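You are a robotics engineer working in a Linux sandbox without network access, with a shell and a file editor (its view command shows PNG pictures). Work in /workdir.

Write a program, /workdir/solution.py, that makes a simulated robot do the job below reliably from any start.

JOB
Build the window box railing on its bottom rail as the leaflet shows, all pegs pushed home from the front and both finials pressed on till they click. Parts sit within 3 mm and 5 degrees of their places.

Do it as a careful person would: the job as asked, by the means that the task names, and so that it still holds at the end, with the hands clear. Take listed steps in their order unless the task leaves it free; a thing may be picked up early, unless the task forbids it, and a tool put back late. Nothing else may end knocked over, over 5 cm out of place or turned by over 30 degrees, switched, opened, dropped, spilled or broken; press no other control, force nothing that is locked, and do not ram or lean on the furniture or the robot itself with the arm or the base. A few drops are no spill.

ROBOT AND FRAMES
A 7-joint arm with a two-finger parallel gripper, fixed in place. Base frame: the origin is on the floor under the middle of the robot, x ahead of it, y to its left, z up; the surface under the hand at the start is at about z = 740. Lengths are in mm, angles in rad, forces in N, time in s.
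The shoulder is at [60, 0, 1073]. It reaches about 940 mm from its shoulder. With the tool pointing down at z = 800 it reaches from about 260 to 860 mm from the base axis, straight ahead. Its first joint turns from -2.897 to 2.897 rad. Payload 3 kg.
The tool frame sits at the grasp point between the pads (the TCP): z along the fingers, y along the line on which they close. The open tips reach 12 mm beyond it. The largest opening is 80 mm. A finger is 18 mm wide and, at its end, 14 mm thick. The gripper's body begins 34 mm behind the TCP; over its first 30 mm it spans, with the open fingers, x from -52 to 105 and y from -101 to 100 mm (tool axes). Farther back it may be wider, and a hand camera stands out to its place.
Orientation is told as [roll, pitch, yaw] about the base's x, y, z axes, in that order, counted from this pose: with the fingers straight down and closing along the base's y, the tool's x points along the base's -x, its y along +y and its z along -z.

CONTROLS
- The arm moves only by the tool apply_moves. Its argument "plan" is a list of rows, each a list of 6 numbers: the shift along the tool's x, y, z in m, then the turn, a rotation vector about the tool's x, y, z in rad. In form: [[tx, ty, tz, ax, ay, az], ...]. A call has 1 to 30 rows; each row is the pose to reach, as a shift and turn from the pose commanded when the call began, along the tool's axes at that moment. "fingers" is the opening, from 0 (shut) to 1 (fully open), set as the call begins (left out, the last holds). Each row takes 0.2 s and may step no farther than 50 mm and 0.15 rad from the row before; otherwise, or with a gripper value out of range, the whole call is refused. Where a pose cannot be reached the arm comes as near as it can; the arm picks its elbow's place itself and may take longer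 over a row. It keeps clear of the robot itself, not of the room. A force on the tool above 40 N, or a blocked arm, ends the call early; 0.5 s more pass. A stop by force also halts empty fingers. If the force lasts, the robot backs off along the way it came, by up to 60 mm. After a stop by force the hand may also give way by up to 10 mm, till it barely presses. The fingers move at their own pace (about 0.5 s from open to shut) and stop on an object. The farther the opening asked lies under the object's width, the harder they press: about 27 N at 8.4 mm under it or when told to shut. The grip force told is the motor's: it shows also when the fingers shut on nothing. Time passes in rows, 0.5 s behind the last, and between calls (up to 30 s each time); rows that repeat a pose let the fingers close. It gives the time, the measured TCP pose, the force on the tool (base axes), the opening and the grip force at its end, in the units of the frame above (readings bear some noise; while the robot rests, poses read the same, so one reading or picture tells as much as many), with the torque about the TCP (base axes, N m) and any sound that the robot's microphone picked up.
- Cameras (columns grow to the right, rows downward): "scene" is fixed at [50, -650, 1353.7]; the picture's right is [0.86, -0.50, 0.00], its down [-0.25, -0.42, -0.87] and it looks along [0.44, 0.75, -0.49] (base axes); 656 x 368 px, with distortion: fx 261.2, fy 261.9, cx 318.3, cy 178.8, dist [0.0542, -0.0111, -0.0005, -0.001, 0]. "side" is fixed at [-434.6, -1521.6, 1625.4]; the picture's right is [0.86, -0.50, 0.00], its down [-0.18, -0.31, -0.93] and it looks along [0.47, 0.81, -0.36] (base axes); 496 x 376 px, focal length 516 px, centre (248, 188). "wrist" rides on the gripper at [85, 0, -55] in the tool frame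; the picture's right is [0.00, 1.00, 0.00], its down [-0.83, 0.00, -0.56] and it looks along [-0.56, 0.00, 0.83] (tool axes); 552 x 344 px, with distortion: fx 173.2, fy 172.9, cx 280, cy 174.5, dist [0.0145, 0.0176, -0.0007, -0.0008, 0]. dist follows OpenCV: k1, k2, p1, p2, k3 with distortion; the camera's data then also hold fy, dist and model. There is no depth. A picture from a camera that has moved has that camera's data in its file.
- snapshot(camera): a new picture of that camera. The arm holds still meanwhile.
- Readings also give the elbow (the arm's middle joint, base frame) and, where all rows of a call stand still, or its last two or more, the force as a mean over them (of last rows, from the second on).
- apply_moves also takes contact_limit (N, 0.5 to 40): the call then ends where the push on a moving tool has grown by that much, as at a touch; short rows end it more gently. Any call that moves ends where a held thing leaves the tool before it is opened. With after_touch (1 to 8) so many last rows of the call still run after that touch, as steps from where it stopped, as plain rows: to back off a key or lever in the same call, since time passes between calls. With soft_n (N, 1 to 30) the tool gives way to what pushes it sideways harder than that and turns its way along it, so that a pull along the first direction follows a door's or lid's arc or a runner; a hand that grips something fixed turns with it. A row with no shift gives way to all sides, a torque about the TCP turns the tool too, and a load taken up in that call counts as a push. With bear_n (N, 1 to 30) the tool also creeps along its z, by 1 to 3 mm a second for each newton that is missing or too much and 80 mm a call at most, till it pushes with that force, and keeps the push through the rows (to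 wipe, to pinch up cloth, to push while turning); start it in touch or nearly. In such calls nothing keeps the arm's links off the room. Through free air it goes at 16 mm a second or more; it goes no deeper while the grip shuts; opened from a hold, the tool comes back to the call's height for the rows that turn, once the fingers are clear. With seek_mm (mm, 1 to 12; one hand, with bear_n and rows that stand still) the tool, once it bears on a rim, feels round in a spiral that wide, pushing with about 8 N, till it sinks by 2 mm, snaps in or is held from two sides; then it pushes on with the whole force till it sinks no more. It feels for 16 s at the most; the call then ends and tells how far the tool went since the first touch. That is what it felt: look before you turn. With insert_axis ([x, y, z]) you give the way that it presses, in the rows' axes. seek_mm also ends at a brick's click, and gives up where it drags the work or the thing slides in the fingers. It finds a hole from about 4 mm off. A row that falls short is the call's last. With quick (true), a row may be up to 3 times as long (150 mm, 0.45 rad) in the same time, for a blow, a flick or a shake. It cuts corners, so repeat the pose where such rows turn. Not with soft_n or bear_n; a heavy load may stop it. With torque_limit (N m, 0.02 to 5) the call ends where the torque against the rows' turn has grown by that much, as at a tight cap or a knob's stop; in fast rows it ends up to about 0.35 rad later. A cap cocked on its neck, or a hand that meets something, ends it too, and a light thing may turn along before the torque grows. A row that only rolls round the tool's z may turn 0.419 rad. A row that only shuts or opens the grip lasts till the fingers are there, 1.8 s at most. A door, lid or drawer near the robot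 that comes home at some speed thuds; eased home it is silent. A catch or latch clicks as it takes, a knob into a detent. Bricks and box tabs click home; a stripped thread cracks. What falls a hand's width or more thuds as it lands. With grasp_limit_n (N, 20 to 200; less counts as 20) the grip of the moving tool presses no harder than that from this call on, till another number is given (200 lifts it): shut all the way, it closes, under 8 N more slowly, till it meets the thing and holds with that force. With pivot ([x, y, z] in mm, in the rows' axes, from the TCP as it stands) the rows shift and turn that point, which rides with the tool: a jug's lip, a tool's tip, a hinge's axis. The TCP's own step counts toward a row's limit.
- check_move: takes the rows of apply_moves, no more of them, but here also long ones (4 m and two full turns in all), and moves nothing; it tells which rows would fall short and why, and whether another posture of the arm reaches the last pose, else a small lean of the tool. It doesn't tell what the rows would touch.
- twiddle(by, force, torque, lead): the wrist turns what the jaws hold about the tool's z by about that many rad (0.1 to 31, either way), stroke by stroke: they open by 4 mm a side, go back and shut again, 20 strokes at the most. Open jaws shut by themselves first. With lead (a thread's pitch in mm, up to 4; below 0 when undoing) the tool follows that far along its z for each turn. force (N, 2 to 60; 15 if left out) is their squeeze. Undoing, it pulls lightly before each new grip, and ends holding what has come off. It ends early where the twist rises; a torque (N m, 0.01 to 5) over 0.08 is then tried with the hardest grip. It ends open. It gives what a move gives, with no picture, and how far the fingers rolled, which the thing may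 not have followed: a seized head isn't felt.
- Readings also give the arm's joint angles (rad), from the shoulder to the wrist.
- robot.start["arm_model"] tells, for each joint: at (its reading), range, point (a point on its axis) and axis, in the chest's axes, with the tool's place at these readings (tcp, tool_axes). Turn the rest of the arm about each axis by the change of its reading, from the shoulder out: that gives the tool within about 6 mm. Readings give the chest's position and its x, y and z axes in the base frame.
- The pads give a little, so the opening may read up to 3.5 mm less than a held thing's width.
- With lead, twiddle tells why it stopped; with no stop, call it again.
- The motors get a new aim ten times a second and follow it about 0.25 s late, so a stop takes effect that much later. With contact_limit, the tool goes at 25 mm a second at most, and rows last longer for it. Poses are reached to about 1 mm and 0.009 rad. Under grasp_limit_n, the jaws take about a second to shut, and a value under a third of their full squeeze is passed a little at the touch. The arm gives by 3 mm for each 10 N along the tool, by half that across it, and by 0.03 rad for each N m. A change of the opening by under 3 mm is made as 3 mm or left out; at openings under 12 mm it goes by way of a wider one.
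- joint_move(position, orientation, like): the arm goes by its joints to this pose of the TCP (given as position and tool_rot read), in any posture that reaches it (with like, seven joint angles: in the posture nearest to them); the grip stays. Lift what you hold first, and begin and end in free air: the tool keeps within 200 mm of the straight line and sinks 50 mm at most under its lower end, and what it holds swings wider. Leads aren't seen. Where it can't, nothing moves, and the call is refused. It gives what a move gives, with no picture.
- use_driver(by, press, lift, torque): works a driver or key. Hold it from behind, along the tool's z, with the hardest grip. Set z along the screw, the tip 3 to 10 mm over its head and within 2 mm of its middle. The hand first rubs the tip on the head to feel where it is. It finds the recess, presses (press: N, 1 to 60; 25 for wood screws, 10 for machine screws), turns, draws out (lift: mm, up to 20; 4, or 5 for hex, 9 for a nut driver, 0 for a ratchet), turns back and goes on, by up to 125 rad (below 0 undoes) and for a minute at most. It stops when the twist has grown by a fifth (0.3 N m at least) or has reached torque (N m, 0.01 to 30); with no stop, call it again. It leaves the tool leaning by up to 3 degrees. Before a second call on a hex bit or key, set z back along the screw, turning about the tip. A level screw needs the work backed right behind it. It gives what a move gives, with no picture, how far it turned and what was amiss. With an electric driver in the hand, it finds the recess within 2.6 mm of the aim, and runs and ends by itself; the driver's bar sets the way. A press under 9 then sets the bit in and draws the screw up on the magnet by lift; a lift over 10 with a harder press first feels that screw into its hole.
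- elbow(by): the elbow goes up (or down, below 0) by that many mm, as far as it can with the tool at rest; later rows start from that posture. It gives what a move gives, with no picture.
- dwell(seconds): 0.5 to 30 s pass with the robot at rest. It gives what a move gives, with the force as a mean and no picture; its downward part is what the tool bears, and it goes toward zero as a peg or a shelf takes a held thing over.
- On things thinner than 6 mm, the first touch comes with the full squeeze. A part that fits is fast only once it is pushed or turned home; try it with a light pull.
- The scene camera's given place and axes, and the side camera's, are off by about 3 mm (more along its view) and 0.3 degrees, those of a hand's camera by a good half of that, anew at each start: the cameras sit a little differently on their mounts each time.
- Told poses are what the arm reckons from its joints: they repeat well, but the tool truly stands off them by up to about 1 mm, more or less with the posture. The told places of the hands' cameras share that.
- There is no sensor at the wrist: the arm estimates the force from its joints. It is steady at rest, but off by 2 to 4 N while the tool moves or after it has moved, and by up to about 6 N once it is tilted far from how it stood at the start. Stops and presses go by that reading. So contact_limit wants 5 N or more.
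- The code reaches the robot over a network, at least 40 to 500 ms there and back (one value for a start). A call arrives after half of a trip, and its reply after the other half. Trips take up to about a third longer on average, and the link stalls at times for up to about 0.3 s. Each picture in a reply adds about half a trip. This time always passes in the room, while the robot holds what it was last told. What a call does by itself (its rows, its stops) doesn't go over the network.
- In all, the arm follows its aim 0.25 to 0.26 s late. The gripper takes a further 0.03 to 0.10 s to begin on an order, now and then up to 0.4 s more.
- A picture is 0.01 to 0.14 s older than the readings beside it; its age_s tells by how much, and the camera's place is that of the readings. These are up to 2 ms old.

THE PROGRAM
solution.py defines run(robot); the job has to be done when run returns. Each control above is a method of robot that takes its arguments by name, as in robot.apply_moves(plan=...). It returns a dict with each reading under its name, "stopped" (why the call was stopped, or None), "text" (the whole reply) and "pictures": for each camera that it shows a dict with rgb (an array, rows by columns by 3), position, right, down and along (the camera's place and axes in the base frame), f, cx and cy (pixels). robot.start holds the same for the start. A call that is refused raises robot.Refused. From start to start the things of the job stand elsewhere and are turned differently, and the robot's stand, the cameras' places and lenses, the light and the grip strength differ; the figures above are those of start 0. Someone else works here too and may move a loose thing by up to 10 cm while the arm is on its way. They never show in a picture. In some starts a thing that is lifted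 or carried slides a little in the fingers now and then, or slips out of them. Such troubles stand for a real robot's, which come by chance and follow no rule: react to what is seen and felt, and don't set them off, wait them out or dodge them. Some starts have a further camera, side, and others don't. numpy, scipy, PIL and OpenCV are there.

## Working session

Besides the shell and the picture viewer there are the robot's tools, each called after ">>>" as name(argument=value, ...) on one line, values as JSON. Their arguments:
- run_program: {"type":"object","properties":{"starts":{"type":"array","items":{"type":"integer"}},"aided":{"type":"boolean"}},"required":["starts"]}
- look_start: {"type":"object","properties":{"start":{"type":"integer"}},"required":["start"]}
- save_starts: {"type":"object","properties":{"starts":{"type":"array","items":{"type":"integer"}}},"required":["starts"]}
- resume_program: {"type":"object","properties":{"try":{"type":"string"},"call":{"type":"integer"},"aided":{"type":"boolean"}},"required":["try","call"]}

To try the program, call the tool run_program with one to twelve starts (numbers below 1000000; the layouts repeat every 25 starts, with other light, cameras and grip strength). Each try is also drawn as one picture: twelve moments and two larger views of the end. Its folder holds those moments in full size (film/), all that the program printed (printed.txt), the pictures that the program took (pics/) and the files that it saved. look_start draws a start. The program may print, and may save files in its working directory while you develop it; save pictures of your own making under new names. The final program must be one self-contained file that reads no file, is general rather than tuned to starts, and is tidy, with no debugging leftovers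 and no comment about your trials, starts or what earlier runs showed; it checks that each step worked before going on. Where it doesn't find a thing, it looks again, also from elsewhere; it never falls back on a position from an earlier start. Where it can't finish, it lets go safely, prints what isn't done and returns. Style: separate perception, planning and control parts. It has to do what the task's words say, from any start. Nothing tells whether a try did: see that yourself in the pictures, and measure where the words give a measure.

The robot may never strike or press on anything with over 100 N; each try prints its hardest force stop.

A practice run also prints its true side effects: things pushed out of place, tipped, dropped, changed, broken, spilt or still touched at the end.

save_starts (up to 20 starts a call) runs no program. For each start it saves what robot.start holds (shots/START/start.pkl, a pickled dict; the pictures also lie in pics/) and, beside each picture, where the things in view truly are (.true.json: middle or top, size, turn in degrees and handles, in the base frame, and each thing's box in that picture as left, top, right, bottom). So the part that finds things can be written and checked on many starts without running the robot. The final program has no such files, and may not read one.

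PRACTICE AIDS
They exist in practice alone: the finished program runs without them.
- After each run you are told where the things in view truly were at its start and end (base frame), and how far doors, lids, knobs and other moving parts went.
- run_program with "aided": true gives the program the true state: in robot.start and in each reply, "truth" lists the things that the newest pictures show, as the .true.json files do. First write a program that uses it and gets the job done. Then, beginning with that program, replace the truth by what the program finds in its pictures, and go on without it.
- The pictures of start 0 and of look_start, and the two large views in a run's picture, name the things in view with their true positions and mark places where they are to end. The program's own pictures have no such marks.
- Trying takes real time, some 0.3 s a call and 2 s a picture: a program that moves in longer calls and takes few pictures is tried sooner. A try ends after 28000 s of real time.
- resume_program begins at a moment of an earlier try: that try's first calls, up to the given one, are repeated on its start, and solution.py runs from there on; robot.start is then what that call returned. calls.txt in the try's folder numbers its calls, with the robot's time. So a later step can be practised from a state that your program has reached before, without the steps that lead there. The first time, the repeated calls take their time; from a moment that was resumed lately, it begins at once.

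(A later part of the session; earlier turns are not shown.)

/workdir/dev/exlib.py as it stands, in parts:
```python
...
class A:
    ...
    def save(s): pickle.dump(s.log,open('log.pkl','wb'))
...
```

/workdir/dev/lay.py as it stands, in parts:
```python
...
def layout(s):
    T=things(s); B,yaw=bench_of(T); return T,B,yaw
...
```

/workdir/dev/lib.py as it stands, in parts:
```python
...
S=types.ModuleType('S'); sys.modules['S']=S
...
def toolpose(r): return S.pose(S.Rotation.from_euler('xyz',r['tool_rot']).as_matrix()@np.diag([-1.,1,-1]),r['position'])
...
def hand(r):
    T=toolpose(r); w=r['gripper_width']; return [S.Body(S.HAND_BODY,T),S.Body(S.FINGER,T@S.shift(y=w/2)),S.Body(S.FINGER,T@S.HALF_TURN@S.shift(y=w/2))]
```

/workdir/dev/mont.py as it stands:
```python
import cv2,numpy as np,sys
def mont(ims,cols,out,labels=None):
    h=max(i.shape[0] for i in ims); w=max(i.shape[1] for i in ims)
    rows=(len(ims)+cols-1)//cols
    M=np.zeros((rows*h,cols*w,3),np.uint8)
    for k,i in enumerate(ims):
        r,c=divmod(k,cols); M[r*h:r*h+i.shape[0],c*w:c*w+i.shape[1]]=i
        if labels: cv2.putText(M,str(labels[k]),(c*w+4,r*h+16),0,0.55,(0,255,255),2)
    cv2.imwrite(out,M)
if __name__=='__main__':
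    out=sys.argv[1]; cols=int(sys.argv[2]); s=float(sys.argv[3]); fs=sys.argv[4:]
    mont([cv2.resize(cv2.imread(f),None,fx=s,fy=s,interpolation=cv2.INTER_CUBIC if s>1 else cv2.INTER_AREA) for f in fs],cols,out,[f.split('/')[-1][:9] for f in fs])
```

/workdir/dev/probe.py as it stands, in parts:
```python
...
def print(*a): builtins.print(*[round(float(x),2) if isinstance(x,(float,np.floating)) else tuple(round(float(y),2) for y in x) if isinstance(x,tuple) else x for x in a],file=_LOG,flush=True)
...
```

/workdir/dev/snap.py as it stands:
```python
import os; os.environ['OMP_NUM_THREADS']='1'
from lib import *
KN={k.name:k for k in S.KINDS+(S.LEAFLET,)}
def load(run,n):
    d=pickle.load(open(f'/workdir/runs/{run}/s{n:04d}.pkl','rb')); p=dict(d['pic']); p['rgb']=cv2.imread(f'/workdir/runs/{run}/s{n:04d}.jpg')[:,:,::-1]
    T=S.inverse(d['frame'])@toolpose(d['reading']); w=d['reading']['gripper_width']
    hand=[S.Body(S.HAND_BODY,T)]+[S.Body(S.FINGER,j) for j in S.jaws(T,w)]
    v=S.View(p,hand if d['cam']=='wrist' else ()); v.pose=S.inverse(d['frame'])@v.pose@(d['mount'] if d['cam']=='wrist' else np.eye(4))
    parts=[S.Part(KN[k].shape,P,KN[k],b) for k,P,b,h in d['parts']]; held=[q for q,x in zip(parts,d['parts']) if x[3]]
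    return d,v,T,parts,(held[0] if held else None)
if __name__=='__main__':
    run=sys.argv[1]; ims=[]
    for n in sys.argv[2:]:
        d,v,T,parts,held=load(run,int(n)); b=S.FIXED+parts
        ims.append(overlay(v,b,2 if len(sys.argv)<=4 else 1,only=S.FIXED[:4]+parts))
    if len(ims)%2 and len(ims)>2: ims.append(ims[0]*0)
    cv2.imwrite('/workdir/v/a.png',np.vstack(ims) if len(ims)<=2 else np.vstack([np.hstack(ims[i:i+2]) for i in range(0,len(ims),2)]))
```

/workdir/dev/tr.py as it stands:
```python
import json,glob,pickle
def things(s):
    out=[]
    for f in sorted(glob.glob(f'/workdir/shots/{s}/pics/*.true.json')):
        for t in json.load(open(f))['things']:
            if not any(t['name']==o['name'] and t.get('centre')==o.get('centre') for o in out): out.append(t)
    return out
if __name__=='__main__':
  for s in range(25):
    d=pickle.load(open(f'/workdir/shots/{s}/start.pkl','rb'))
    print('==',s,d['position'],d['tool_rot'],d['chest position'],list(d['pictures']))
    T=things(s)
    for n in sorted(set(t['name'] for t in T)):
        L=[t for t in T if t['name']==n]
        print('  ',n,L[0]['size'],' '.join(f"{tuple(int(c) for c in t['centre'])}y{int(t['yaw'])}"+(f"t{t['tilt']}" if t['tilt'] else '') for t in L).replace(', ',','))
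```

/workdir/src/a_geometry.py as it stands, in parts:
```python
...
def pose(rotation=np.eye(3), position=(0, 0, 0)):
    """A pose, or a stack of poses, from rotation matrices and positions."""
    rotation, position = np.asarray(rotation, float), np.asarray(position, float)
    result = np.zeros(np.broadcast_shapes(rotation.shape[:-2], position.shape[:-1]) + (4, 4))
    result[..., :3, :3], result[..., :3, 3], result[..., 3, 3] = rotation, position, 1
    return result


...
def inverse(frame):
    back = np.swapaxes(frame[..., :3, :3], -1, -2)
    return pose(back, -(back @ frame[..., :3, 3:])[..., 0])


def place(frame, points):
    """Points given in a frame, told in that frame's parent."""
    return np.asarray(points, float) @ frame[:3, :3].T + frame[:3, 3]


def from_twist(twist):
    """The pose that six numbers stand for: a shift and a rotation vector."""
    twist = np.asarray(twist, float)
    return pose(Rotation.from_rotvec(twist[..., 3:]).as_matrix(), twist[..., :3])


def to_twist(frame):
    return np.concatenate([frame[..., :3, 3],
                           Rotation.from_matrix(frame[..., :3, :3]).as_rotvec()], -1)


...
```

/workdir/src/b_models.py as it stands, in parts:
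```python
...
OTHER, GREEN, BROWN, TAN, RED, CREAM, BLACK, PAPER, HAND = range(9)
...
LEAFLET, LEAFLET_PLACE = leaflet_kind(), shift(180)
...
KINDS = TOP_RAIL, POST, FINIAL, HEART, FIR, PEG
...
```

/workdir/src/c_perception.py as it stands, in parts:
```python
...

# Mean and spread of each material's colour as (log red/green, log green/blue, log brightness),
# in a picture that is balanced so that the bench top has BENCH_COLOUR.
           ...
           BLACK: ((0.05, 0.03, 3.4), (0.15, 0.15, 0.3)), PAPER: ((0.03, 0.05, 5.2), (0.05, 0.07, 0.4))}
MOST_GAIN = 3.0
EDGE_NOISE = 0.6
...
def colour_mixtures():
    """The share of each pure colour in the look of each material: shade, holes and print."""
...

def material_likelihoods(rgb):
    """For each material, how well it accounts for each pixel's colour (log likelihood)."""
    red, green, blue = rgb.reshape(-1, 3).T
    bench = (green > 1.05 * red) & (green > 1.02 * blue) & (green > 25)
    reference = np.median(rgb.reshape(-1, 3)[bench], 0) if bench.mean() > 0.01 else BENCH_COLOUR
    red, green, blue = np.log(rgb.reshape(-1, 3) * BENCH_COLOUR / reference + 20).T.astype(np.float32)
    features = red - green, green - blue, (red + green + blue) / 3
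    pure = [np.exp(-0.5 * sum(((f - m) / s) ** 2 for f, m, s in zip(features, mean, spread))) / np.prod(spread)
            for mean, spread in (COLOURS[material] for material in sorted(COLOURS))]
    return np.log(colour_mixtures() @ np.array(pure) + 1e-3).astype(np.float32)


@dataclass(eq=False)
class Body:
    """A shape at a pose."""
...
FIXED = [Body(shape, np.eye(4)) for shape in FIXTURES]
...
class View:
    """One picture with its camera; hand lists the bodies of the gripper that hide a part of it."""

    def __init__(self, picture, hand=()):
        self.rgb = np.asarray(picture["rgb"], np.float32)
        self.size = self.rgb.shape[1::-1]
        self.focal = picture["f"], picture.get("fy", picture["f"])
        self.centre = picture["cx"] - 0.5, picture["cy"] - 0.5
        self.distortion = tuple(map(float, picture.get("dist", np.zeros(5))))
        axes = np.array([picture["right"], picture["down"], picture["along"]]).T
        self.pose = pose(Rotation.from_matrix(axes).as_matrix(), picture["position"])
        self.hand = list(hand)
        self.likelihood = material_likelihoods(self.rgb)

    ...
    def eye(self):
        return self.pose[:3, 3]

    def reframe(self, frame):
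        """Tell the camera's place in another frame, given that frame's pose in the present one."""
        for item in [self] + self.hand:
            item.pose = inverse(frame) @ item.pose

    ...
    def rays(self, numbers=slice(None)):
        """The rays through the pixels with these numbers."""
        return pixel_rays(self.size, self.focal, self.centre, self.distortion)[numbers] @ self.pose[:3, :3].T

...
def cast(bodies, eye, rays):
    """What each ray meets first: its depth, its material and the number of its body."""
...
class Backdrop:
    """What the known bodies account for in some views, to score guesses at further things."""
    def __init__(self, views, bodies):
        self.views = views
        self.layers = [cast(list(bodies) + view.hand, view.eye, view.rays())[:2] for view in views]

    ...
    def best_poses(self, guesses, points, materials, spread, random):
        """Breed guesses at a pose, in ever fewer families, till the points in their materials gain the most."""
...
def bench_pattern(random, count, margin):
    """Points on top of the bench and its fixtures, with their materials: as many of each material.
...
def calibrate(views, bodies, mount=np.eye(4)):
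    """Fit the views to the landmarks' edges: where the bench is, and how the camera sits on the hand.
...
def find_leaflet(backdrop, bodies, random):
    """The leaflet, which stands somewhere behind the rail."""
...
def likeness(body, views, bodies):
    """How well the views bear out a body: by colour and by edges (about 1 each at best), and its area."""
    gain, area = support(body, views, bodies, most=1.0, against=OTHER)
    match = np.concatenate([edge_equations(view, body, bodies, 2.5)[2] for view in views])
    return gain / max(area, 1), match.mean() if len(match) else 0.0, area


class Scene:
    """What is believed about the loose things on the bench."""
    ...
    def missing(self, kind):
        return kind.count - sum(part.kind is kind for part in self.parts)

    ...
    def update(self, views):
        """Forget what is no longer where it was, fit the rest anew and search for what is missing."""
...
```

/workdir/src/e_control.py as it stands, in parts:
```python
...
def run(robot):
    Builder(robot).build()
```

>>> run_program(starts=[6], aided=true)

```text
start 6: the program ran to its end; ended at 60 s after 45 calls; force stops 0; side effects: none; picture: runs/008_start6/film.png
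truly, at the start (base frame, mm): heart board middle [415.0, 485.0, 824.0], turned -90.0 degrees; fir board middle [415.0, 555.0, 824.0], turned -90.0 degrees; heart board middle [475.0, 555.0, 824.0], turned -90.0 degrees; fir board middle [475.0, 485.0, 824.0], turned -90.0 degrees; heart board middle [595.0, 485.0, 824.0], turned -90.0 degrees; fir board middle [535.0, 485.0, 824.0], turned -90.0 degrees; heart board middle [535.0, 555.0, 824.0], turned -90.0 degrees; railing post middle [491.0, 141.0, 757.0], turned 172.0 degrees; peg middle [502.0, -96.0, 760.0], turned -90.0 degrees; peg middle [502.0, -132.0, 760.0], turned -90.0 degrees; railing post middle [332.0, -175.0, 757.0], turned -138.0 degrees; peg middle [502.0, -168.0, 760.0], turned -90.0 degrees; peg middle [502.0, -204.0, 760.0], turned -90.0 degrees; top rail middle [410.0, 185.0, 767.0], turned -90.0 degrees; finial middle [337.0, -60.0, 764.0], turned -55.0 degrees; finial middle [420.0, -92.0, 764.0], turned -95.0 degrees
truly, at the end (base frame, mm): heart board middle [415.0, 485.0, 824.0], turned -90.0 degrees; fir board middle [415.0, 555.0, 824.0], turned -90.0 degrees; heart board middle [475.0, 555.0, 824.0], turned -90.0 degrees; fir board middle [475.0, 485.0, 824.0], turned -90.0 degrees; heart board middle [595.0, 485.0, 824.0], turned -90.0 degrees; fir board middle [535.0, 485.0, 824.0], turned -90.0 degrees; heart board middle [535.0, 555.0, 824.0], turned -90.0 degrees; railing post middle [491.0, 141.0, 757.0], turned 172.0 degrees; peg middle [502.0, -96.0, 760.0], turned -90.0 degrees; peg middle [502.0, -132.0, 760.0], turned -90.0 degrees; railing post middle [332.0, -175.0, 757.0], turned -138.0 degrees; peg middle [502.0, -168.0, 760.0], turned -90.0 degrees; peg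 middle [502.0, -204.0, 760.0], turned -90.0 degrees; top rail middle [410.0, 185.0, 767.0], turned -90.0 degrees; finial middle [337.0, -60.0, 764.0], turned -55.0 degrees; finial middle [420.0, -92.0, 764.0], turned -95.0 degrees
```

```bash
cd /workdir && grep -v '^  #' runs/008_start6/log.txt | cut -c1-400
```

```text
jm [-0.5   -0.3    0.1   -4.004  3.996  2.008] 2.1
 still [-0.5   -0.2    0.1   -2.008  3.996  4.004] 3.2
 still [-0.5   -0.2    0.1   -2.008  3.996  4.004] 4.4
 still [-0.5   -0.2    0.1   -2.008  3.996  4.004] 5.5
move [0, 0, 30, 0, 0, 0] [ 0.1   -0.7    0.    -2.008  3.996  4.004] 6.6
 still [ 0.3   -0.5   -0.2   -2.008  3.996  4.004] 7.7
move [20, 0, 0, 0, 0, 0] [ 0.     0.1    0.4   -2.004  1.996  4.002] 9.3
 still [ 0.     0.2    0.4   -2.008  3.996  4.004] 10.4
move [0, 0, -30, 0, 0, 0] [ 0.3    0.3   -0.7   -0.002  2.     2.   ] 11.5
 still [ 0.1    0.2   -0.3   -2.006  3.997  3.004] 12.6
move [0, 0.7, 0, 0, 0, 0] [ 0.1   -0.5   -0.3   -2.006  3.997  3.004] 13.7
move [0, 0.7, 0, 0, 0, 0] [ 0.4   -0.2   -0.1   -2.006  3.997  3.004] 14.8
move [0, -0.7, 0, 0, 0, 0] [ 0.4    0.4   -0.1   -2.006  3.997  3.004] 15.9
move [0, 0, 0, 0, 0.005, 0] [ 0.4    0.4   -0.098 -2.013 -1.003  2.999] 17.0
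move [0, 0, 0, 0, -0.005, 0] [ 0.4    0.4   -0.1   -2.006  3.997  3.004] 18.1
jm [-0.133  0.6    0.18   3.802  0.253  2.26 ] 22.9
 still [-0.116  0.5    0.081  1.802  0.251  2.261] 23.9
 still [-0.116  0.5    0.081  1.802  0.251  2.261] 25.1
 still [-0.116  0.5    0.081  1.802  0.251  2.261] 26.1
move [0, 0, 30, 0, 0, 0] [0.091 0.    0.58  1.831 2.255 1.933] 27.2
 still [ 0.143 -0.2    0.285  1.802  0.251  2.261] 28.4
move [20, 0, 0, 0, 0, 0] [-0.011  0.     0.027  1.831  2.255  1.933] 30.1
 still [0.088 0.    0.045 1.802 0.251 2.261] 31.2
move [0, 0, -30, 0, 0, 0] [0.466 0.2   0.258 1.802 0.251 2.261] 32.5
 still [ 0.35  -0.3    0.339  1.802  0.251  2.261] 33.6
move [0, 0.7, 0, 0, 0, 0] [ 0.454 -0.1   -0.252  1.802  0.251  2.261] 34.7
move [0, 0.7, 0, 0, 0, 0] [ 0.176  0.1   -0.403  3.788 -0.749  2.422] 35.8
move [0, -0.7, 0, 0, 0, 0] [ 0.275  0.1   -0.385  2.8    2.252  2.283] 36.9
move [0, 0, 0, 0, 0.005, 0] [ 0.178  0.1   -0.402  2.797 -4.748  2.267] 38.0
move [0, 0, 0, 0, -0.005, 0] [ 0.275  0.1   -0.385  2.802  0.252  2.26 ] 39.1
jm [-0.273 -0.052 -0.114 -2.     0.066  0.   ] 43.4
 still [-0.25  -0.193 -0.015 -3.     0.066  0.   ] 44.5
 still [-0.284 -0.193 -0.109 -3.     0.066  0.   ] 45.7
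 still [-0.284 -0.193 -0.109 -3.     0.066  0.   ] 46.7
move [0, 0, 30, 0, 0, 0] [-0.056  0.087 -0.502 -3.     0.066  0.   ] 47.8
 still [ 0.18   0.023  0.37  -3.     0.066  0.   ] 49.0
move [20, 0, 0, 0, 0, 0] [-0.407 -0.136 -0.204 -4.    -1.934 -0.004] 50.7
 still [-0.445 -0.2   -0.084 -3.     0.066  0.   ] 51.8
move [0, 0, -30, 0, 0, 0] [ 0.015 -0.195 -0.155 -2.315 -0.937  1.878] 52.9
 still [-0.064  0.034  0.193 -2.316  0.063  1.88 ] 54.0
move [0, 0.7, 0, 0, 0, 0] [-0.098 -0.666  0.099 -2.316  0.063  1.88 ] 55.1
move [0, 0.7, 0, 0, 0, 0] [ 0.314  0.442 -0.051 -2.316  0.063  1.88 ] 56.2
move [0, -0.7, 0, 0, 0, 0] [-0.363 -0.642  0.195 -2.316  0.063  1.88 ] 57.3
move [0, 0, 0, 0, 0.005, 0] [-0.326 -0.577  0.074 -2.321 -4.937  1.874] 58.4
move [0, 0, 0, 0, -0.005, 0] [-0.291 -0.577  0.169 -2.316  0.063  1.88 ] 59.5
time: 59.5
position: [385.8, 388.2, 1043.1]
tool_rot: [0.003, -0.349, 0.698]
force: [0.5, -0.9, 1.4]
ft_torque: [0.16, 0.12, 0.04]
gripper_width: 80.0
gripper_force: 0.0
joint angles: [-0.202, -0.459, 1.091, 2.48, 0.609, 0.607, -0.246]
elbow: [-29.0, 92.9, 1373.0]
joints allow a turn about the tool's z of: [0.524, -3.84]
chest position: [0.1, 0.1, 1073.0]
chest axes: [[1.0, 0.0, 0.0], [0.0, 1.0, 0.0], [0.0, 0.0, 1.0]]
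END 25 cpu 1
```

```bash
cd /workdir/dev && cat > truth.py <<'EOF'
from snap import *
from lay import layout
def track(run,verbose=True):
    _,B,yaw=layout(int(run.split('start')[1])%25); last=[]
    for f in sorted(glob.glob(f'/workdir/runs/{run}/s*.pkl')):
        d=pickle.load(open(f,'rb')); T=S.inverse(d['frame'])@toolpose(d['reading']); new=[]
        for t in d['truth'] or []:
            c=S.place(S.inverse(B),t['centre'])
            if not any(n==t['name'] and np.linalg.norm(c-p)<4 for n,p in last): new.append((t['name'],c,t['tilt']))
        last+=[x[:2] for x in new]
        if new and len(last)>len(new): print(f[-8:-4],'tool',T[:3,3].round(),[(n,c.round().astype(int).tolist(),t) for n,c,t in new])
if __name__=='__main__': track(sys.argv[1])
EOF
python truth.py 007_start6 | cut -c1-200; grep -n "not where\|did not stay" ../runs/007_start6/log.txt | while read l; do n=${l%%:*}; sed -n "$((n-2)),$((n))p" ../runs/007_start6/log.txt | grep -v confirm | cut -c1-60; done
```

```text
0042 tool [-72. -29.  70.] [('railing post', [-73, -44, 57], 90)]
0048 tool [-244.  114.   43.] [('railing post', [-241, 100, 28], 87)]
0060 tool [-246.  117.   82.] [('railing post', [-242, 101, 17], 90)]
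0097 tool [-254.  163.   70.] [('railing post', [-239, 37, 17], 90)]
0138 tool [-248.   84.   62.] [('railing post', [-238, 37, 57], 90)]
0144 tool [ -6. 200. 223.] [('railing post', [-2, 200, 175], 1)]
0181 tool [-51. 201. 191.] [('railing post', [0, 200, 129], 0)]
  # 65 snap
the fir board is not where it was
  # 96 joint 185.7 {} [-253.7  163.    70.5] F [1. 0. 2.] w 
  # 97 snap
the post is not where it was
  # 180 apply 324.1 {'plan': 5} [-51.4 200.7 191.1] F [-1. -
  # 181 snap
the post did not stay where it was put
```

```bash
cd /workdir/dev && cat > t_like.py <<'EOF'
from snap import *
run=sys.argv[1]
for n in map(int,sys.argv[2:]):
    d,v,T,parts,held=load(run,n); b=S.FIXED+parts
    print(n,[(p.kind.name[:4],p.pose[:3,3].round().astype(int).tolist(),tuple(np.round(l,2).tolist())) for p in parts if (l:=S.likeness(p,[v],b))[2]>200])
EOF
python t_like.py 007_start6 65 181; python t_like.py 007_start1 32 294 442 547; python snap.py 007_start6 65 181 144 97
```

```text
65 [('fir ', [-90, 300, 84], (-2.29, 0.67, 1180.0)), ('top ', [-155, 0, 27], (0.84, 0.72, 29041.0)), ('post', [-241, 102, 17], (0.85, 0.87, 12068.0))]
181 [('fir ', [-30, 300, 84], (-2.46, 0.32, 21857.0)), ('hear', [-30, 370, 83], (1.0, 0.1, 719.0)), ('hear', [30, 300, 83], (0.73, 0.48, 8635.0)), ('leaf', [181, 1, 0], (-1.7, 0.51, 38079.0)), ('post', [2, 200, 131], (0.08, 0.84, 12177.0))]
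32 [('leaf', [191, 17, 0], (0.56, 0.56, 7157.0)), ('hear', [30, 299, 83], (0.96, 0.74, 817.0)), ('top ', [-155, 0, 27], (0.93, 0.67, 24837.0)), ('post', [176, -318, 17], (0.67, 0.72, 1093.0)), ('post', [-115, -95, 52], (0.93, 0.67, 4548.0)), ('fini', [-225, -233, 24], (0.96, 0.63, 5656.0)), ('peg', [-63, -317, 21], (0.29, 0.76, 880.0)), ('peg', [-63, -353, 21], (-0.17, 0.82, 1042.0)), ('peg', [-63, -281, 21], (0.56, 0.83, 674.0))]
294 [('post', [176, -318, 17], (0.89, 0.84, 8639.0)), ('peg', [-63, -281, 21], (0.81, 0.67, 429.0)), ('leaf', [191, 16, 0], (-0.03, 0.61, 4395.0))]
442 [('post', [166, -319, 16], (0.48, 0.62, 8592.0)), ('fini', [-191, -358, 24], (0.65, 0.63, 642.0)), ('peg', [-63, -390, 20], (-0.42, 0.8, 464.0)), ('peg', [-63, -318, 21], (-0.47, 0.76, 949.0)), ('peg', [-62, -354, 21], (-0.54, 0.78, 761.0)), ('peg', [-63, -281, 21], (-0.73, 0.83, 696.0)), ('leaf', [191, 16, 0], (-0.94, 0.6, 8558.0))]
547 [('peg', [-63, -390, 20], (0.14, 0.47, 207.0)), ('peg', [-63, -317, 21], (-0.82, 0.7, 1092.0)), ('peg', [-63, -353, 21], (-0.81, 0.68, 938.0)), ('peg', [-63, -281, 21], (-0.67, 0.77, 384.0)), ('post', [166, -319, 17], (0.33, 0.84, 8673.0)), ('leaf', [191, 17, 0], (-0.99, 0.42, 8201.0))]
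```

View /workdir/v/a.png

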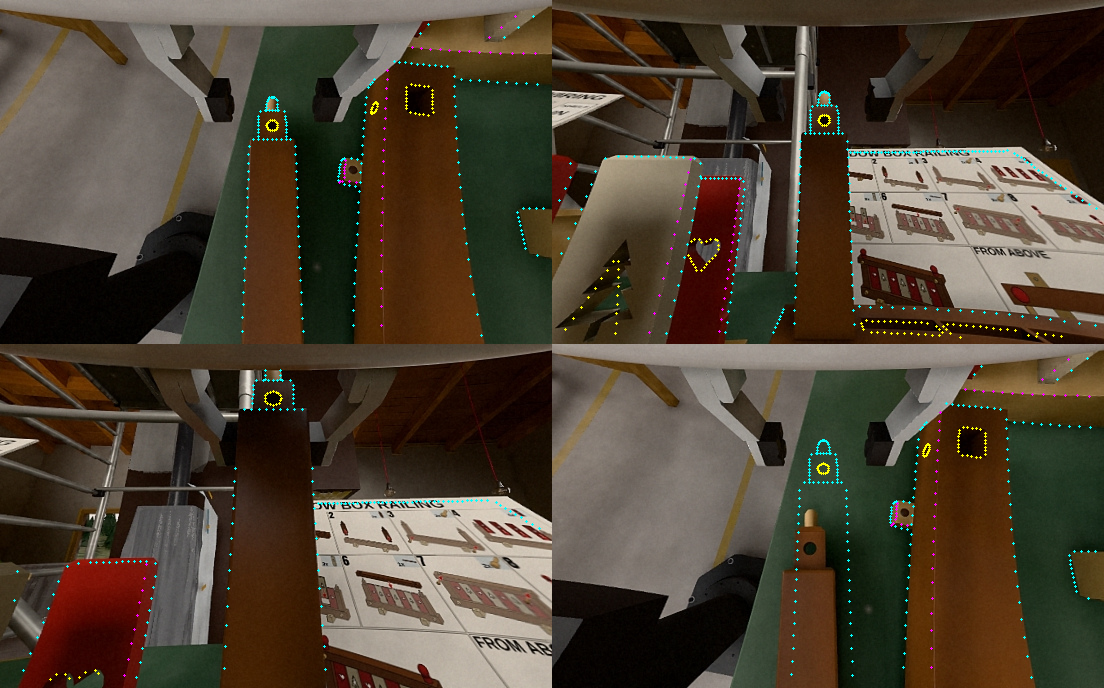

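```bash
cd /workdir/dev && cat > col4.py <<'EOF'
from snap import *
from scipy import ndimage
names='OTHER GREEN BROWN TAN RED CREAM BLACK PAPER HAND'.split()
def labels(v,bodies):
    _,m,n=S.cast(bodies+v.hand,v.eye,v.rays()); m=m.reshape(344,552)
    pure=ndimage.maximum_filter(m,5)==ndimage.minimum_filter(m,5)
    return np.where(pure,m,-1)
if __name__=='__main__':
  run=sys.argv[1]
  for n in map(int,sys.argv[2:]):
    d,v,T,parts,held=load(run,n); L=labels(v,S.FIXED+parts); o=f'{n:4d} '
    for k in (1,2,3,4,5,7,8):
        if (L==k).sum()>150:
            c=np.median(v.rgb[L==k],0); o+=f"{names[k][:2]} {c[1]:3.0f} {np.log(c[0]/c[1]):5.2f} {np.log(c[1]/max(c[2],.5)):5.2f}|"
        else: o+=' '*18+'|'
    print(o, v.rgb.mean().round())
EOF
python col4.py 007_start6 $(ls ../runs/007_start6/s*.jpg | sed 's/.*s0*\([0-9]*\).jpg/\1/' | sed -n '3,14p;38,46p'); echo; python col4.py 007_start1 $(ls ../runs/007_start1/s*.jpg | sed 's/.*s0*\([0-9]*\).jpg/\1/' | sed -n '5,10p') 278 286 294 346 442 547
```

```text
  11 GR  80 -0.16  0.27|BR  38  0.65  1.69|TA 127  0.22  0.49|                  |                  |                  |HA 180  0.04  0.05| 95.0
  14 GR  69 -0.08  0.28|BR  41  0.62  1.32|TA  70  0.32  0.78|                  |                  |                  |HA 185  0.04  0.04| 92.0
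  17 GR  64 -0.05  0.35|BR  49  0.63  1.33|TA 117  0.24  0.46|                  |                  |                  |HA 181  0.04  0.05| 116.0
  19 GR  65 -0.05  0.35|BR  48  0.63  1.67|TA 104  0.25  0.57|                  |                  |                  |HA 213  0.03  0.04| 112.0
  22 GR  72 -0.06  0.25|BR  46  0.57  0.83|TA  98  0.25  0.52|                  |                  |                  |HA 116  0.07  0.06| 102.0
  25 GR  89 -0.03  0.24|BR  50  0.62  1.61|TA 109  0.25  0.52|                  |                  |                  |HA 132  0.05  0.06| 110.0
  28 GR  83 -0.11  0.26|BR  46  0.64  1.63|TA  77  0.37  0.68|                  |                  |                  |HA 211  0.03  0.04| 93.0
  33 GR  40 -0.43  0.43|BR  46  0.63  1.26|TA  93  0.30  0.68|                  |                  |PA 151  0.05  0.08|HA 111  0.07  0.07| 65.0
  42 GR  87 -0.22  0.25|BR  44  0.63  1.30|TA  79  0.30  0.81|                  |                  |PA 151  0.05  0.08|HA 111  0.08  0.07| 63.0
  48 GR  53 -0.39  0.44|BR  32  0.72  2.08|TA  51  0.32  1.37|                  |CR  86  0.18  0.30|                  |HA 111  0.07  0.07| 58.0
  52 GR  51 -0.38  0.44|BR  32  0.72  2.08|TA  52  0.30  1.31|                  |                  |                  |HA 112  0.06  0.07| 56.0
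  60 GR  48 -0.47  0.47|BR  40  0.67  1.90|TA  63  0.30  1.01|RE   8  2.11  2.08|CR  92  0.14  0.32|                  |HA 118  0.06  0.08| 61.0
 152 GR  56 -0.41  0.41|BR  27  0.71  1.91|                  |RE   9  2.22  1.50|CR  50  0.22  0.54|PA 164  0.05  0.08|HA  50  0.25  0.39| 63.0
 157 GR  58 -0.40  0.40|BR  29  0.69  1.98|                  |RE  10  2.15  1.61|CR  53  0.20  0.54|PA 172  0.06  0.07|HA  53  0.25  0.36| 67.0
 165 GR  55 -0.40  0.42|BR  27  0.71  1.91|                  |RE   9  2.21  1.50|CR  48  0.24  0.54|PA 164  0.05  0.08|HA  50  0.25  0.39| 63.0
 173 GR  59 -0.39  0.41|BR  29  0.69  1.98|                  |RE  10  2.16  1.61|CR  54  0.20  0.55|PA 172  0.06  0.07|HA  53  0.25  0.36| 67.0
 181 GR  48 -0.44  0.44|BR  31  0.69  1.82|                  |RE   6  2.32  1.10|CR  68  0.16  0.33|PA 157  0.06  0.08|HA  49  0.24  0.43| 63.0
 187 GR  79 -0.26  0.28|BR  57  0.54  0.68|TA  68  0.36  0.92|RE  23  1.68  1.53|CR 153  0.09  0.21|PA 169  0.07  0.08|HA 215  0.03  0.04| 93.0
 190 GR  74 -0.24  0.28|BR  50  0.61  1.08|TA  70  0.33  0.88|RE  41  0.94  1.32|CR 126  0.11  0.24|PA 191  0.06  0.08|HA 164  0.04  0.04| 101.0
 193 GR  76 -0.25  0.27|BR  46  0.64  1.43|TA 125  0.22  0.50|RE  26  1.62  0.62|                  |PA 157  0.07  0.09|HA 175  0.04  0.05| 91.0
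 196 GR  69 -0.25  0.28|BR  44  0.61  1.08|TA  99  0.26  0.55|RE  17  1.81  1.22|CR  76  0.25  0.43|PA 121  0.09  0.12|HA 188  0.04  0.04| 93.0

  16 GR  62 -0.24  0.18|BR  51  0.52  0.80|TA 110  0.16  0.36|                  |                  |                  |HA 196 -0.05 -0.06| 121.0
  18 GR  71 -0.17  0.17|BR  54  0.51  0.99|TA 118  0.16  0.39|                  |                  |                  |HA 239 -0.06 -0.05| 130.0
  21 GR  84 -0.13  0.09|BR  57  0.47  0.52|TA 101  0.18  0.37|                  |                  |                  |HA 151 -0.03 -0.04| 125.0
  24 GR  85 -0.17  0.10|BR  46  0.58  1.19|TA 100  0.17  0.39|                  |                  |                  |HA 149 -0.03 -0.04| 115.0
  27 GR  89 -0.24  0.12|BR  50  0.54  1.08|TA  87  0.26  0.48|                  |                  |                  |HA 229 -0.05 -0.07| 106.0
  32 GR  76 -0.42  0.16|BR  49  0.54  1.06|TA 119  0.16  0.41|RE  14  1.93  1.03|                  |PA 210 -0.03 -0.03|HA 173 -0.05 -0.06| 76.0
 278 GR  77 -0.37  0.14|BR  40  0.55  0.64|TA  84  0.22  0.48|RE  17  1.69  1.45|CR 101  0.10  0.18|PA 166 -0.02 -0.02|HA 153 -0.02 -0.06| 100.0
 286 GR  80 -0.39  0.13|BR  40  0.60  1.20|TA  93  0.19  0.49|RE  17  1.71  1.22|CR 109  0.10  0.20|PA 183 -0.02 -0.03|HA 171 -0.04 -0.06| 108.0
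 294 GR  81 -0.37  0.12|BR  51  0.53  0.99|TA 148  0.14  0.32|                  |                  |PA  79  0.00  0.01|HA 174 -0.05 -0.07| 96.0
 346 GR  78 -0.42  0.15|BR  47  0.56  1.08|TA 153  0.14  0.31|                  |                  |PA 219 -0.03 -0.03|HA 208 -0.05 -0.08| 132.0
 442 GR  57 -0.49  0.17|BR  40  0.63  1.49|TA 100  0.19  0.40|RE   7  2.13  1.25|                  |PA  73  0.00  0.00|HA  91 -0.02 -0.03| 66.0
 547 GR  53 -0.50  0.16|BR  39  0.64  1.47|TA 100  0.18  0.37|                  |                  |PA  50  0.02  0.06|HA  90 -0.01 -0.03| 63.0
```

```bash
cd /workdir/dev && cat > col5.py <<'EOF'
from col4 import *
import t_survey
rnd=np.random.default_rng(0)
def cast_of(rgb):
    r,g,b=rgb.reshape(-1,3).T; w=(g>120)&(g<240)&(abs(r-g)<22)&(abs(g-b)<22)
    return np.median(np.c_[r-g,g-b][w],0) if w.mean()>.01 else np.zeros(2)
def sample(v,L,st,tag,out):
    for k in range(8):
        px=v.rgb[L==k]
        if len(px)>30:
            px=px[rnd.choice(len(px),min(len(px),300),replace=False)]
            out.append(np.c_[px,np.full(len(px),k),np.full(len(px),st),np.full(len(px),tag)])
out=[];casts={}
for s in range(12):
    L,V=t_survey.load(s); G,parts=pickle.load(open(f'lay{s}.pkl','rb')); parts=[S.Body(KN[k].shape,P) for k,P in parts]
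    for v in V: v.reframe(G)
    lf=S.find_leaflet(S.Backdrop(V,S.FIXED+parts),S.FIXED+parts,rnd)
    c=np.array([cast_of(v.rgb) for v in V]); casts[s]=np.median(c,0); print(s,casts[s],np.ptp(c,axis=0))
    for v in V: sample(v,labels(v,S.FIXED+parts+[lf]),s,0,out)
for st,run in ((101,'007_start1'),(106,'007_start6')):
    c=[]
    for f in sorted(glob.glob(f'/workdir/runs/{run}/s*.pkl'))[9:]:
        n=int(f[-8:-4]); d,v,T,parts,held=load(run,n)
        if T[2,3]>235 or n in (97,) or (st==106 and n>181): continue
        c.append(cast_of(v.rgb)); sample(v,labels(v,S.FIXED+parts),st,1,out)
    casts[st]=casts[st-100]; print(st,np.median(c,0),np.ptp(c,axis=0))
D=np.vstack(out); C=np.array([casts[int(s)] for s in D[:,4]])
np.save('colours.npy',np.c_[D,C]); print(D.shape)
import PIL.Image
F=np.c_[D[:,0]-D[:,1]-C[:,0],D[:,1]-D[:,2]-C[:,1],D[:,:3].mean(1)]
cols=[(128,128,128),(0,200,0),(0,80,160),(60,200,230),(0,0,255),(255,255,120),(255,0,255),(255,255,255)]
im=np.zeros((400,1200,3),np.uint8)
for i in rnd.permutation(len(D))[:60000]:
    a,b,l=F[i]; k=int(D[i,3])
    if k==0 and i%3: continue
    for ox,(x,y) in enumerate(((a*2+100,330-b*4),(a*2+100,390-l*1.5),(b*4+70,390-l*1.5))):
        if 0<=x<400 and 0<=y<400: im[int(y),int(x)+400*ox]=cols[k]
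cv2.imwrite('/workdir/v/a.png',im)
EOF
python col5.py
```

```text
0 [18. 15.] [2. 1.]
1 [-4. -7.] [4. 2.]
2 [13. 11.] [2. 6.]
3 [6. 9.] [3. 3.]
4 [ 1. -1.] [3. 2.]
5 [9. 4.] [3. 5.]
6 [9. 9.] [3. 7.]
7 [-3.  2.] [5. 3.]
8 [3. 7.] [2. 3.]
9 [4. 2.] [2. 3.]
10 [16. 11.] [4. 9.]
11 [8. 6.] [2. 5.]
101 [-7. -8.] [6. 5.]
106 [ 9. 11.] [3. 7.]
(261966, 6)
```

View /workdir/v/a.png

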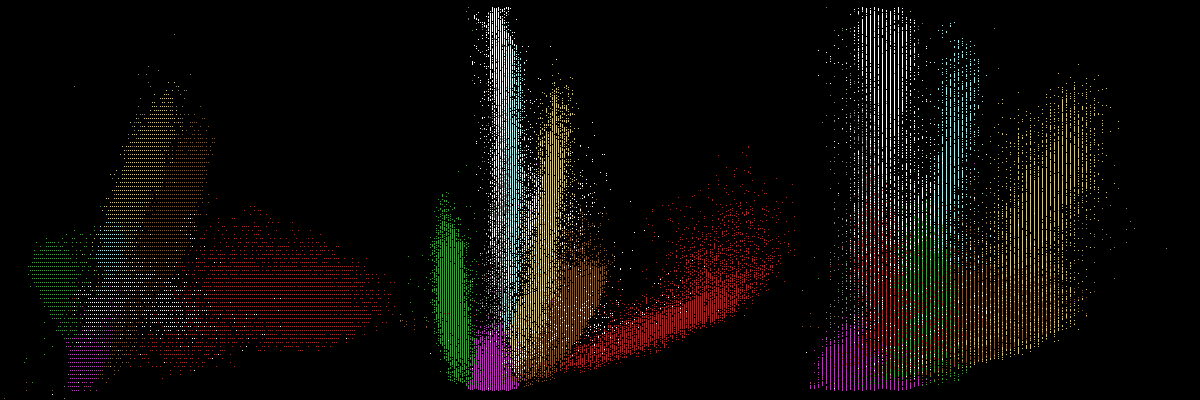

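```bash
cd /workdir/dev && python - <<'EOF'
import numpy as np
D=np.load('colours.npy'); L=D[:,:3].mean(1); names='OTHER GREEN BROWN TAN RED CREAM BLACK PAPER'.split()
for sat in (70,110):
  w=np.minimum(1,L/sat)
  a=D[:,0]-D[:,1]-D[:,6]*w; b=D[:,1]-D[:,2]-D[:,7]*w
  print('sat',sat)
  for k in range(8):
    m=D[:,3]==k; o=f'{names[k]:6s} L {np.percentile(L[m],[.5,5,50,95,99.5]).round()} '
    for lo,hi in ((0,18),(18,30),(30,45),(45,65),(65,95),(95,140),(140,200),(200,256)):
        q=m&(L>=lo)&(L<hi)
        if q.sum()>100:
            s=lambda x:(np.percentile(x,95)-np.percentile(x,5))/3.3
            o+=f'|{L[q].mean():.0f}: {np.median(a[q]):.0f}~{s(a[q]):.0f} {np.median(b[q]):.0f}~{s(b[q]):.0f}'
    print(o)
EOF
```

```text
sat 70
OTHER  L [  2.  11. 106. 203. 251.] |9: 4~5 3~3|24: 4~8 3~6|38: 1~13 1~11|56: 1~13 0~13|79: 1~12 0~16|117: 1~7 0~15|164: 1~4 0~7|225: -1~4 3~5
GREEN  L [  5.  19.  62.  98. 121.] |11: -12~5 12~4|25: -17~3 15~3|38: -21~3 15~3|55: -23~3 15~3|78: -24~4 14~3|105: -27~4 13~2
BROWN  L [  4.  15.  52.  82. 110.] |12: 18~7 7~5|24: 24~4 20~5|38: 32~5 28~7|55: 38~5 32~8|74: 41~7 28~9|106: 39~10 19~8
TAN    L [ 16.  32. 103. 172. 197.] |14: 13~4 13~5|25: 15~3 26~5|38: 15~4 34~5|55: 18~4 37~6|79: 21~4 38~6|118: 24~4 42~6|159: 27~4 48~5|207: 27~11 51~15
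RED    L [ 14.  21.  49. 100. 132.] |15: 40~7 1~2|24: 54~9 5~4|38: 76~11 11~5|54: 98~13 10~5|77: 110~14 5~5|109: 116~16 1~3
CREAM  L [ 35.  48. 138. 210. 232.] |42: 7~2 16~2|51: 6~2 15~2|82: 7~6 17~5|120: 6~2 18~2|165: 6~2 21~2|214: 6~2 22~2
BLACK  L [ 0.  1. 11. 33. 45.] |7: 0~3 -1~4|23: -2~3 -4~4|35: -2~3 -5~5|50: -3~10 -3~8
PAPER  L [ 14.  34. 165. 244. 255.] |15: 6~4 6~2|24: 8~10 8~4|38: 28~17 11~6|54: 35~21 15~8|81: 5~13 8~8|117: 8~12 7~6|172: 1~6 4~4|225: -1~3 3~3
sat 110
OTHER  L [  2.  11. 106. 203. 251.] |9: 5~5 3~4|24: 5~9 4~6|38: 2~13 2~11|56: 1~13 -1~13|79: 1~11 0~16|117: 1~7 0~15|164: 1~4 0~7|225: -1~4 3~5
GREEN  L [  5.  19.  62.  98. 121.] |11: -12~5 13~4|25: -16~4 15~4|38: -20~3 16~3|55: -22~3 15~3|78: -24~3 14~3|105: -26~4 13~3
BROWN  L [  4.  15.  52.  82. 110.] |12: 18~7 8~5|24: 25~4 20~4|38: 33~4 29~7|55: 39~4 33~7|74: 42~6 30~9|106: 40~9 20~8
TAN    L [ 16.  32. 103. 172. 197.] |14: 14~4 14~5|25: 16~3 26~5|38: 16~3 35~5|55: 19~4 38~5|79: 23~4 39~5|118: 24~4 42~6|159: 27~4 48~5|207: 27~11 51~15
RED    L [ 14.  21.  49. 100. 132.] |15: 40~7 2~2|24: 54~8 5~4|38: 77~11 11~4|54: 100~13 11~5|77: 112~14 6~5|109: 116~16 1~3
CREAM  L [ 35.  48. 138. 210. 232.] |42: 8~2 18~2|51: 8~2 18~2|82: 9~5 19~4|120: 7~2 18~2|165: 6~2 21~2|214: 6~2 22~2
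BLACK  L [ 0.  1. 11. 33. 45.] |7: 0~3 -0~4|23: -2~4 -4~5|35: -3~4 -5~6|50: -2~10 -3~9
PAPER  L [ 14.  34. 165. 244. 255.] |15: 5~4 5~2|24: 8~10 7~4|38: 29~18 12~6|54: 37~21 16~8|81: 5~13 7~8|117: 8~12 7~6|172: 1~6 4~4|225: -1~3 3~3
```

```bash
cd /workdir && python - <<'EOF'
p='src/c_perception.py'; s=open(p).read()
a=s.index("# Mean and spread of each material's colour"); b=s.index("MOST_GAIN = 3.0")
s=s[:a]+'''# How each material looks under neutral light: its tint (red less green, green less blue) at some
# levels of brightness, the spread of that tint, and the mean and spread of its brightness.
COLOURS = {
    OTHER: ({0: (3, 2), 255: (1, 2)}, (13, 14), (110, 70)),
    GREEN: ({0: (-8, 9), 25: (-17, 15), 55: (-22, 15), 120: (-27, 13)}, (4.5, 4.5), (60, 32)),
    BROWN: ({0: (10, 0), 24: (25, 20), 55: (39, 33), 110: (41, 19)}, (6, 8), (52, 27)),
    TAN: ({10: (13, 12), 35: (16, 33), 80: (22, 39), 200: (29, 50)}, (5, 6.5), (105, 52)),
    RED: ({0: (18, 0), 38: (77, 10), 60: (104, 10), 110: (116, 1)}, (15, 6), (50, 32)),
    CREAM: ({40: (8, 17), 220: (6, 22)}, (4, 4), (135, 58)),
    BLACK: ({0: (0, 0), 40: (-2, -4)}, (4.5, 5), (10, 15)),
    PAPER: ({0: (4, 4), 220: (0, 3)}, (4.5, 4.5), (180, 60)),
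}
'''+s[b:]
a=s.index("def material_likelihoods"); b=s.index("@dataclass(eq=False)\nclass Body")
s=s[:a]+'''def colour_cast(rgb):
    """The tint that a camera gives to white and grey things."""
    pixels = np.asarray(rgb, np.float32).reshape(-1, 3)
    tints = -np.diff(pixels)
    pale = (abs(pixels[:, 1] - 180) < 60) & (abs(tints) < 26).all(1)
    return np.median(tints[pale], 0) if pale.any() else np.zeros(2)


def material_likelihoods(rgb, cast_):
    """For each material, how well it accounts for each pixel's colour (log likelihood)."""
    pixels = rgb.reshape(-1, 3)
    brightness = pixels.mean(1)
    tints = -np.diff(pixels).T - np.outer(cast_, np.minimum(brightness / 100, 1))
    pure = []
    for knots, spreads, (mean, spread) in map(COLOURS.get, sorted(COLOURS)):
        errors = [(tint - np.interp(brightness, list(knots), levels)) / width
                  for tint, levels, width in zip(tints, zip(*knots.values()), spreads)]
        pure.append(np.exp(-0.5 * np.square(errors + [(brightness - mean) / spread]).sum(0)) / (np.prod(spreads) * spread))
    return np.log(colour_mixtures() @ np.array(pure) + 1e-8).astype(np.float32)


'''+s[b:]
s=s.replace('''    def __init__(self, picture, hand=()):''','''    def __init__(self, picture, hand=(), cast_=None):''')
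s=s.replace("material_likelihoods(self.rgb)","material_likelihoods(self.rgb, colour_cast(self.rgb) if cast_ is None else cast_)")
s=s.replace('cast_','tint').replace("errors = [(tint - np.interp","errors = [(seen - np.interp").replace("for tint, levels, width in zip(tints","for seen, levels, width in zip(tints")
open(p,'w').write(s)
EOF
cd dev; export OMP_NUM_THREADS=1; cat t_bench.py; python t_like.py 007_start6 65 97 181; python t_like.py 007_start1 32 294 442 547; python t_bench.py $(seq 0 24) 2>&1 | cut -c1-100
```

```text
from lib import *
from S import *
from lay import layout
import time
for s in range(25):
    d=pickle.load(open(f'/workdir/shots/{s}/start.pkl','rb')); T,B,yaw=layout(s); t=time.time()
    V=[View(d['pictures']['wrist'],hand(d)),View(d['pictures']['scene'])]
    P,sc=locate_bench(V,740,np.random.default_rng(0)); e=to_twist(inverse(B)@P)
    print(s,e[:2].round(),round(e[5]/DEG,1),round(sc,2),round(time.time()-t,1),end=' | ')
65 [('fir ', [-90, 300, 84], (0.53, 0.67, 1180.0)), ('top ', [-155, 0, 27], (0.97, 0.72, 29041.0)), ('post', [-241, 102, 17], (0.91, 0.87, 12068.0))]
97 [('fir ', [-90, 300, 83], (0.3, 0.81, 1144.0)), ('top ', [-155, 0, 27], (0.95, 0.66, 29240.0)), ('post', [-242, 101, 17], (-0.42, 0.03, 12143.0))]
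181 [('fir ', [-30, 300, 84], (0.12, 0.32, 21857.0)), ('hear', [-30, 370, 83], (1.0, 0.1, 719.0)), ('hear', [30, 300, 83], (0.7, 0.48, 8635.0)), ('leaf', [181, 1, 0], (0.47, 0.51, 38079.0)), ('post', [2, 200, 131], (0.87, 0.84, 12177.0))]
32 [('leaf', [191, 17, 0], (0.69, 0.56, 7157.0)), ('hear', [30, 299, 83], (0.84, 0.74, 817.0)), ('top ', [-155, 0, 27], (0.93, 0.67, 24837.0)), ('post', [176, -318, 17], (0.6, 0.72, 1093.0)), ('post', [-115, -95, 52], (0.87, 0.67, 4548.0)), ('fini', [-225, -233, 24], (0.95, 0.63, 5656.0)), ('peg', [-63, -317, 21], (0.88, 0.76, 880.0)), ('peg', [-63, -353, 21], (0.87, 0.82, 1042.0)), ('peg', [-63, -281, 21], (0.93, 0.83, 674.0))]
294 [('post', [176, -318, 17], (0.87, 0.84, 8639.0)), ('peg', [-63, -281, 21], (0.84, 0.67, 429.0)), ('leaf', [191, 16, 0], (0.06, 0.61, 4395.0))]
442 [('post', [166, -319, 16], (0.86, 0.62, 8592.0)), ('fini', [-191, -358, 24], (0.57, 0.63, 642.0)), ('peg', [-63, -390, 20], (0.23, 0.8, 464.0)), ('peg', [-63, -318, 21], (0.43, 0.76, 949.0)), ('peg', [-62, -354, 21], (0.33, 0.78, 761.0)), ('peg', [-63, -281, 21], (0.63, 0.83, 696.0)), ('leaf', [191, 16, 0], (0.1, 0.6, 8558.0))]
547 [('peg', [-63, -390, 20], (-0.7, 0.47, 207.0)), ('peg', [-63, -317, 21], (0.63, 0.7, 1092.0)), ('peg', [-63, -353, 21], (0.39, 0.68, 938.0)), ('peg', [-63, -281, 21], (0.93, 0.77, 384.0)), ('post', [166, -319, 17], (0.86, 0.84, 8673.0)), ('leaf', [191, 17, 0], (0.0, 0.42, 8201.0))]
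0 [-14. -12.] 0.3 0.53 1.3 | 1 [-10.   1.] -0.4 0.4 1.3 | 2 [-1. -2.] -0.1 0.51 1.1 | 3 [-3. 17.] -0
```

```bash
cd /workdir/dev; export OMP_NUM_THREADS=1; python t_bench.py | tr '|' '\n' | awk '{printf "%s; ", $0}'; cat > t_survey.py <<'EOF'
from lib import *
from S import *
from lay import layout
import time
def load(s):
    L=pickle.load(open(f'/workdir/runs/004_start{s}/log.pkl','rb'))
    c=np.median([colour_cast(L[i]['pictures']['wrist']['rgb']) for i in range(1,8)],0)
    return L,[View(L[i]['pictures']['wrist'],hand(L[i]['last']),c) for i in range(1,8)]
if __name__=='__main__':
  for s in map(int,sys.argv[1:]):
    T,B,yaw=layout(s); t=time.time(); L,V=load(s); rnd=np.random.default_rng(s)
    G=B@from_twist([12,25,0,0,0,.02])
    for v in V: v.reframe(G)
    (P,*_),sc=Backdrop(V,[]).best_poses(np.eye(4)[None],*bench_pattern(rnd,600,12),np.array([60,60,0,0,0,.12]),rnd); G=G@P
    for v in V: v.reframe(P)
    b,m,q=calibrate(V,FIXED); G=G@b
    sc=Scene(rnd); sc.update(V); o=''
    for p in sc.parts:
        if p.kind is LEAFLET: continue
        C=np.array([place(inverse(B),t['centre']) for t in T if t['name']=={'post':'railing post'}.get(p.kind.name,p.kind.name)]); d=np.linalg.norm(C-p.pose[:3,3],axis=1).min(); l=likeness(p,V,sc.bodies)
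        if d>2.2 or l[0]<.65 or l[1]<.6: o+=f' {p.kind.name[:4]} d{d:.1f} {l[0]:.2f} {l[1]:.2f};'
    print(s,to_twist(inverse(B)@G)[:3],round(q,2),round(time.time()-t),'missing',[k.name for k in KINDS if sc.missing(k)],o,flush=True)
    pickle.dump((G,[(p.kind.name,p.pose) for p in sc.parts]),open(f'/workdir/dev/lay{s}.pkl','wb'))
EOF
(python t_survey.py 0 1 2 3 4 5 > /tmp/a.txt 2>&1 &); python t_survey.py 6 7 8 9 10 11; sleep 5; cat /tmp/a.txt
```

```text
0 [-14. -12.] 0.3 0.53 1.3 ;  1 [-10.   1.] -0.4 0.4 1.1 ;  2 [-1. -2.] -0.1 0.51 1.0 ;  3 [-3. 17.] -0.2 0.55 1.1 ;  4 [ -9. -10.] 0.1 0.61 1.2 ;  5 [-2. -8.] -0.4 0.52 1.1 ;  6 [-4.  4.] 0.1 0.57 1.1 ;  7 [-5.  2.] 0.2 0.53 1.2 ;  8 [-5.  6.] -0.0 0.63 1.1 ;  9 [-3. -2.] 0.8 0.53 1.1 ;  10 [  1. -15.] -0.8 0.62 1.0 ;  11 [ 2. -4.] -1.1 0.37 1.3 ;  12 [-13. -10.] 0.5 0.5 1.1 ;  13 [-11. -16.] 1.1 0.49 1.2 ;  14 [-4. -1.] -0.7 0.45 1.0 ;  15 [ -6. -13.] -0.0 0.65 1.1 ;  16 [-0. -2.] 0.2 0.47 1.2 ;  17 [10. -4.] -0.0 0.55 1.2 ;  18 [-3. -1.] 0.2 0.54 1.1 ;  19 [ -5. -16.] 0.4 0.52 1.3 ;  20 [-17.   2.] 0.7 0.43 1.2 ;  21 [-2.  0.] 0.0 0.62 1.2 ;  22 [ -4. -22.] 0.0 0.24 1.1 ;  23 [-9.  1.] 1.0 0.51 1.1 ;  24 [ 3. -4.] -1.1 0.55 1.3 ;  ; 6 [ 0.62 -0.79 -1.07] 0.84 28 missing ['peg']  fir  d0.5 0.13 0.97; hear d0.1 0.52 0.97; peg d0.8 0.59 0.94; peg d0.8 0.55 0.91;
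7 [-0.18  0.11 -0.18] 0.84 28 missing []  fir  d0.3 0.03 0.95; hear d0.6 0.26 0.97; hear d0.5 0.62 0.81;
8 [-1.45 -0.34 -0.34] 0.81 28 missing []  fir  d0.5 -0.01 0.93; hear d0.1 0.12 0.93; hear d0.2 0.55 0.76;
9 [ 0.8  -0.23 -1.46] 0.81 28 missing []  fir  d0.7 -0.11 0.91; hear d0.8 0.11 0.91; hear d0.2 0.52 0.76;
10 [ 0.17  0.77 -0.99] 0.77 23 missing []  hear d0.2 0.45 0.95; fir  d0.1 0.06 0.85; hear d0.4 -0.05 0.94; hear d0.2 0.48 0.77; top  d0.4 0.55 0.88; fini d0.3 0.64 0.87;
11 [ 0.65  1.25 -0.43] 0.84 31 missing ['peg']  fir  d0.3 0.38 0.97; hear d0.4 0.45 0.93;
0 [ 2.51 -1.74  0.02] 0.76 28 missing []  fir  d0.1 0.00 0.95; hear d0.8 0.12 0.87; hear d0.5 0.49 0.70; peg d1.5 0.64 0.95;
1 [-0.   -1.04 -0.48] 0.82 29 missing []  fir  d0.1 -0.05 0.96; hear d0.6 0.16 0.94; hear d0.2 0.55 0.77; post d0.2 0.60 0.89;
2 [-0.52 -0.56 -1.17] 0.79 28 missing []  fir  d0.8 -0.08 0.95; hear d0.5 0.27 0.92; hear d0.6 0.54 0.78;
3 [ 0.19  0.15 -1.65] 0.77 26 missing []  fir  d0.1 -0.06 0.91; hear d0.3 0.17 0.89; hear d0.6 0.48 0.79;
4 [ 0.21 -1.38  0.58] 0.71 30 missing []  fir  d0.5 -0.19 0.82; hear d0.8 0.07 0.87; hear d0.4 0.45 0.72;
5 [ 0.33 -1.42 -0.56] 0.78 29 missing []  hear d0.7 0.64 0.93; fir  d0.4 0.07 0.93; hear d0.4 0.05 0.91; hear d0.4 0.55 0.73; post d0.9 0.64 0.82;
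```

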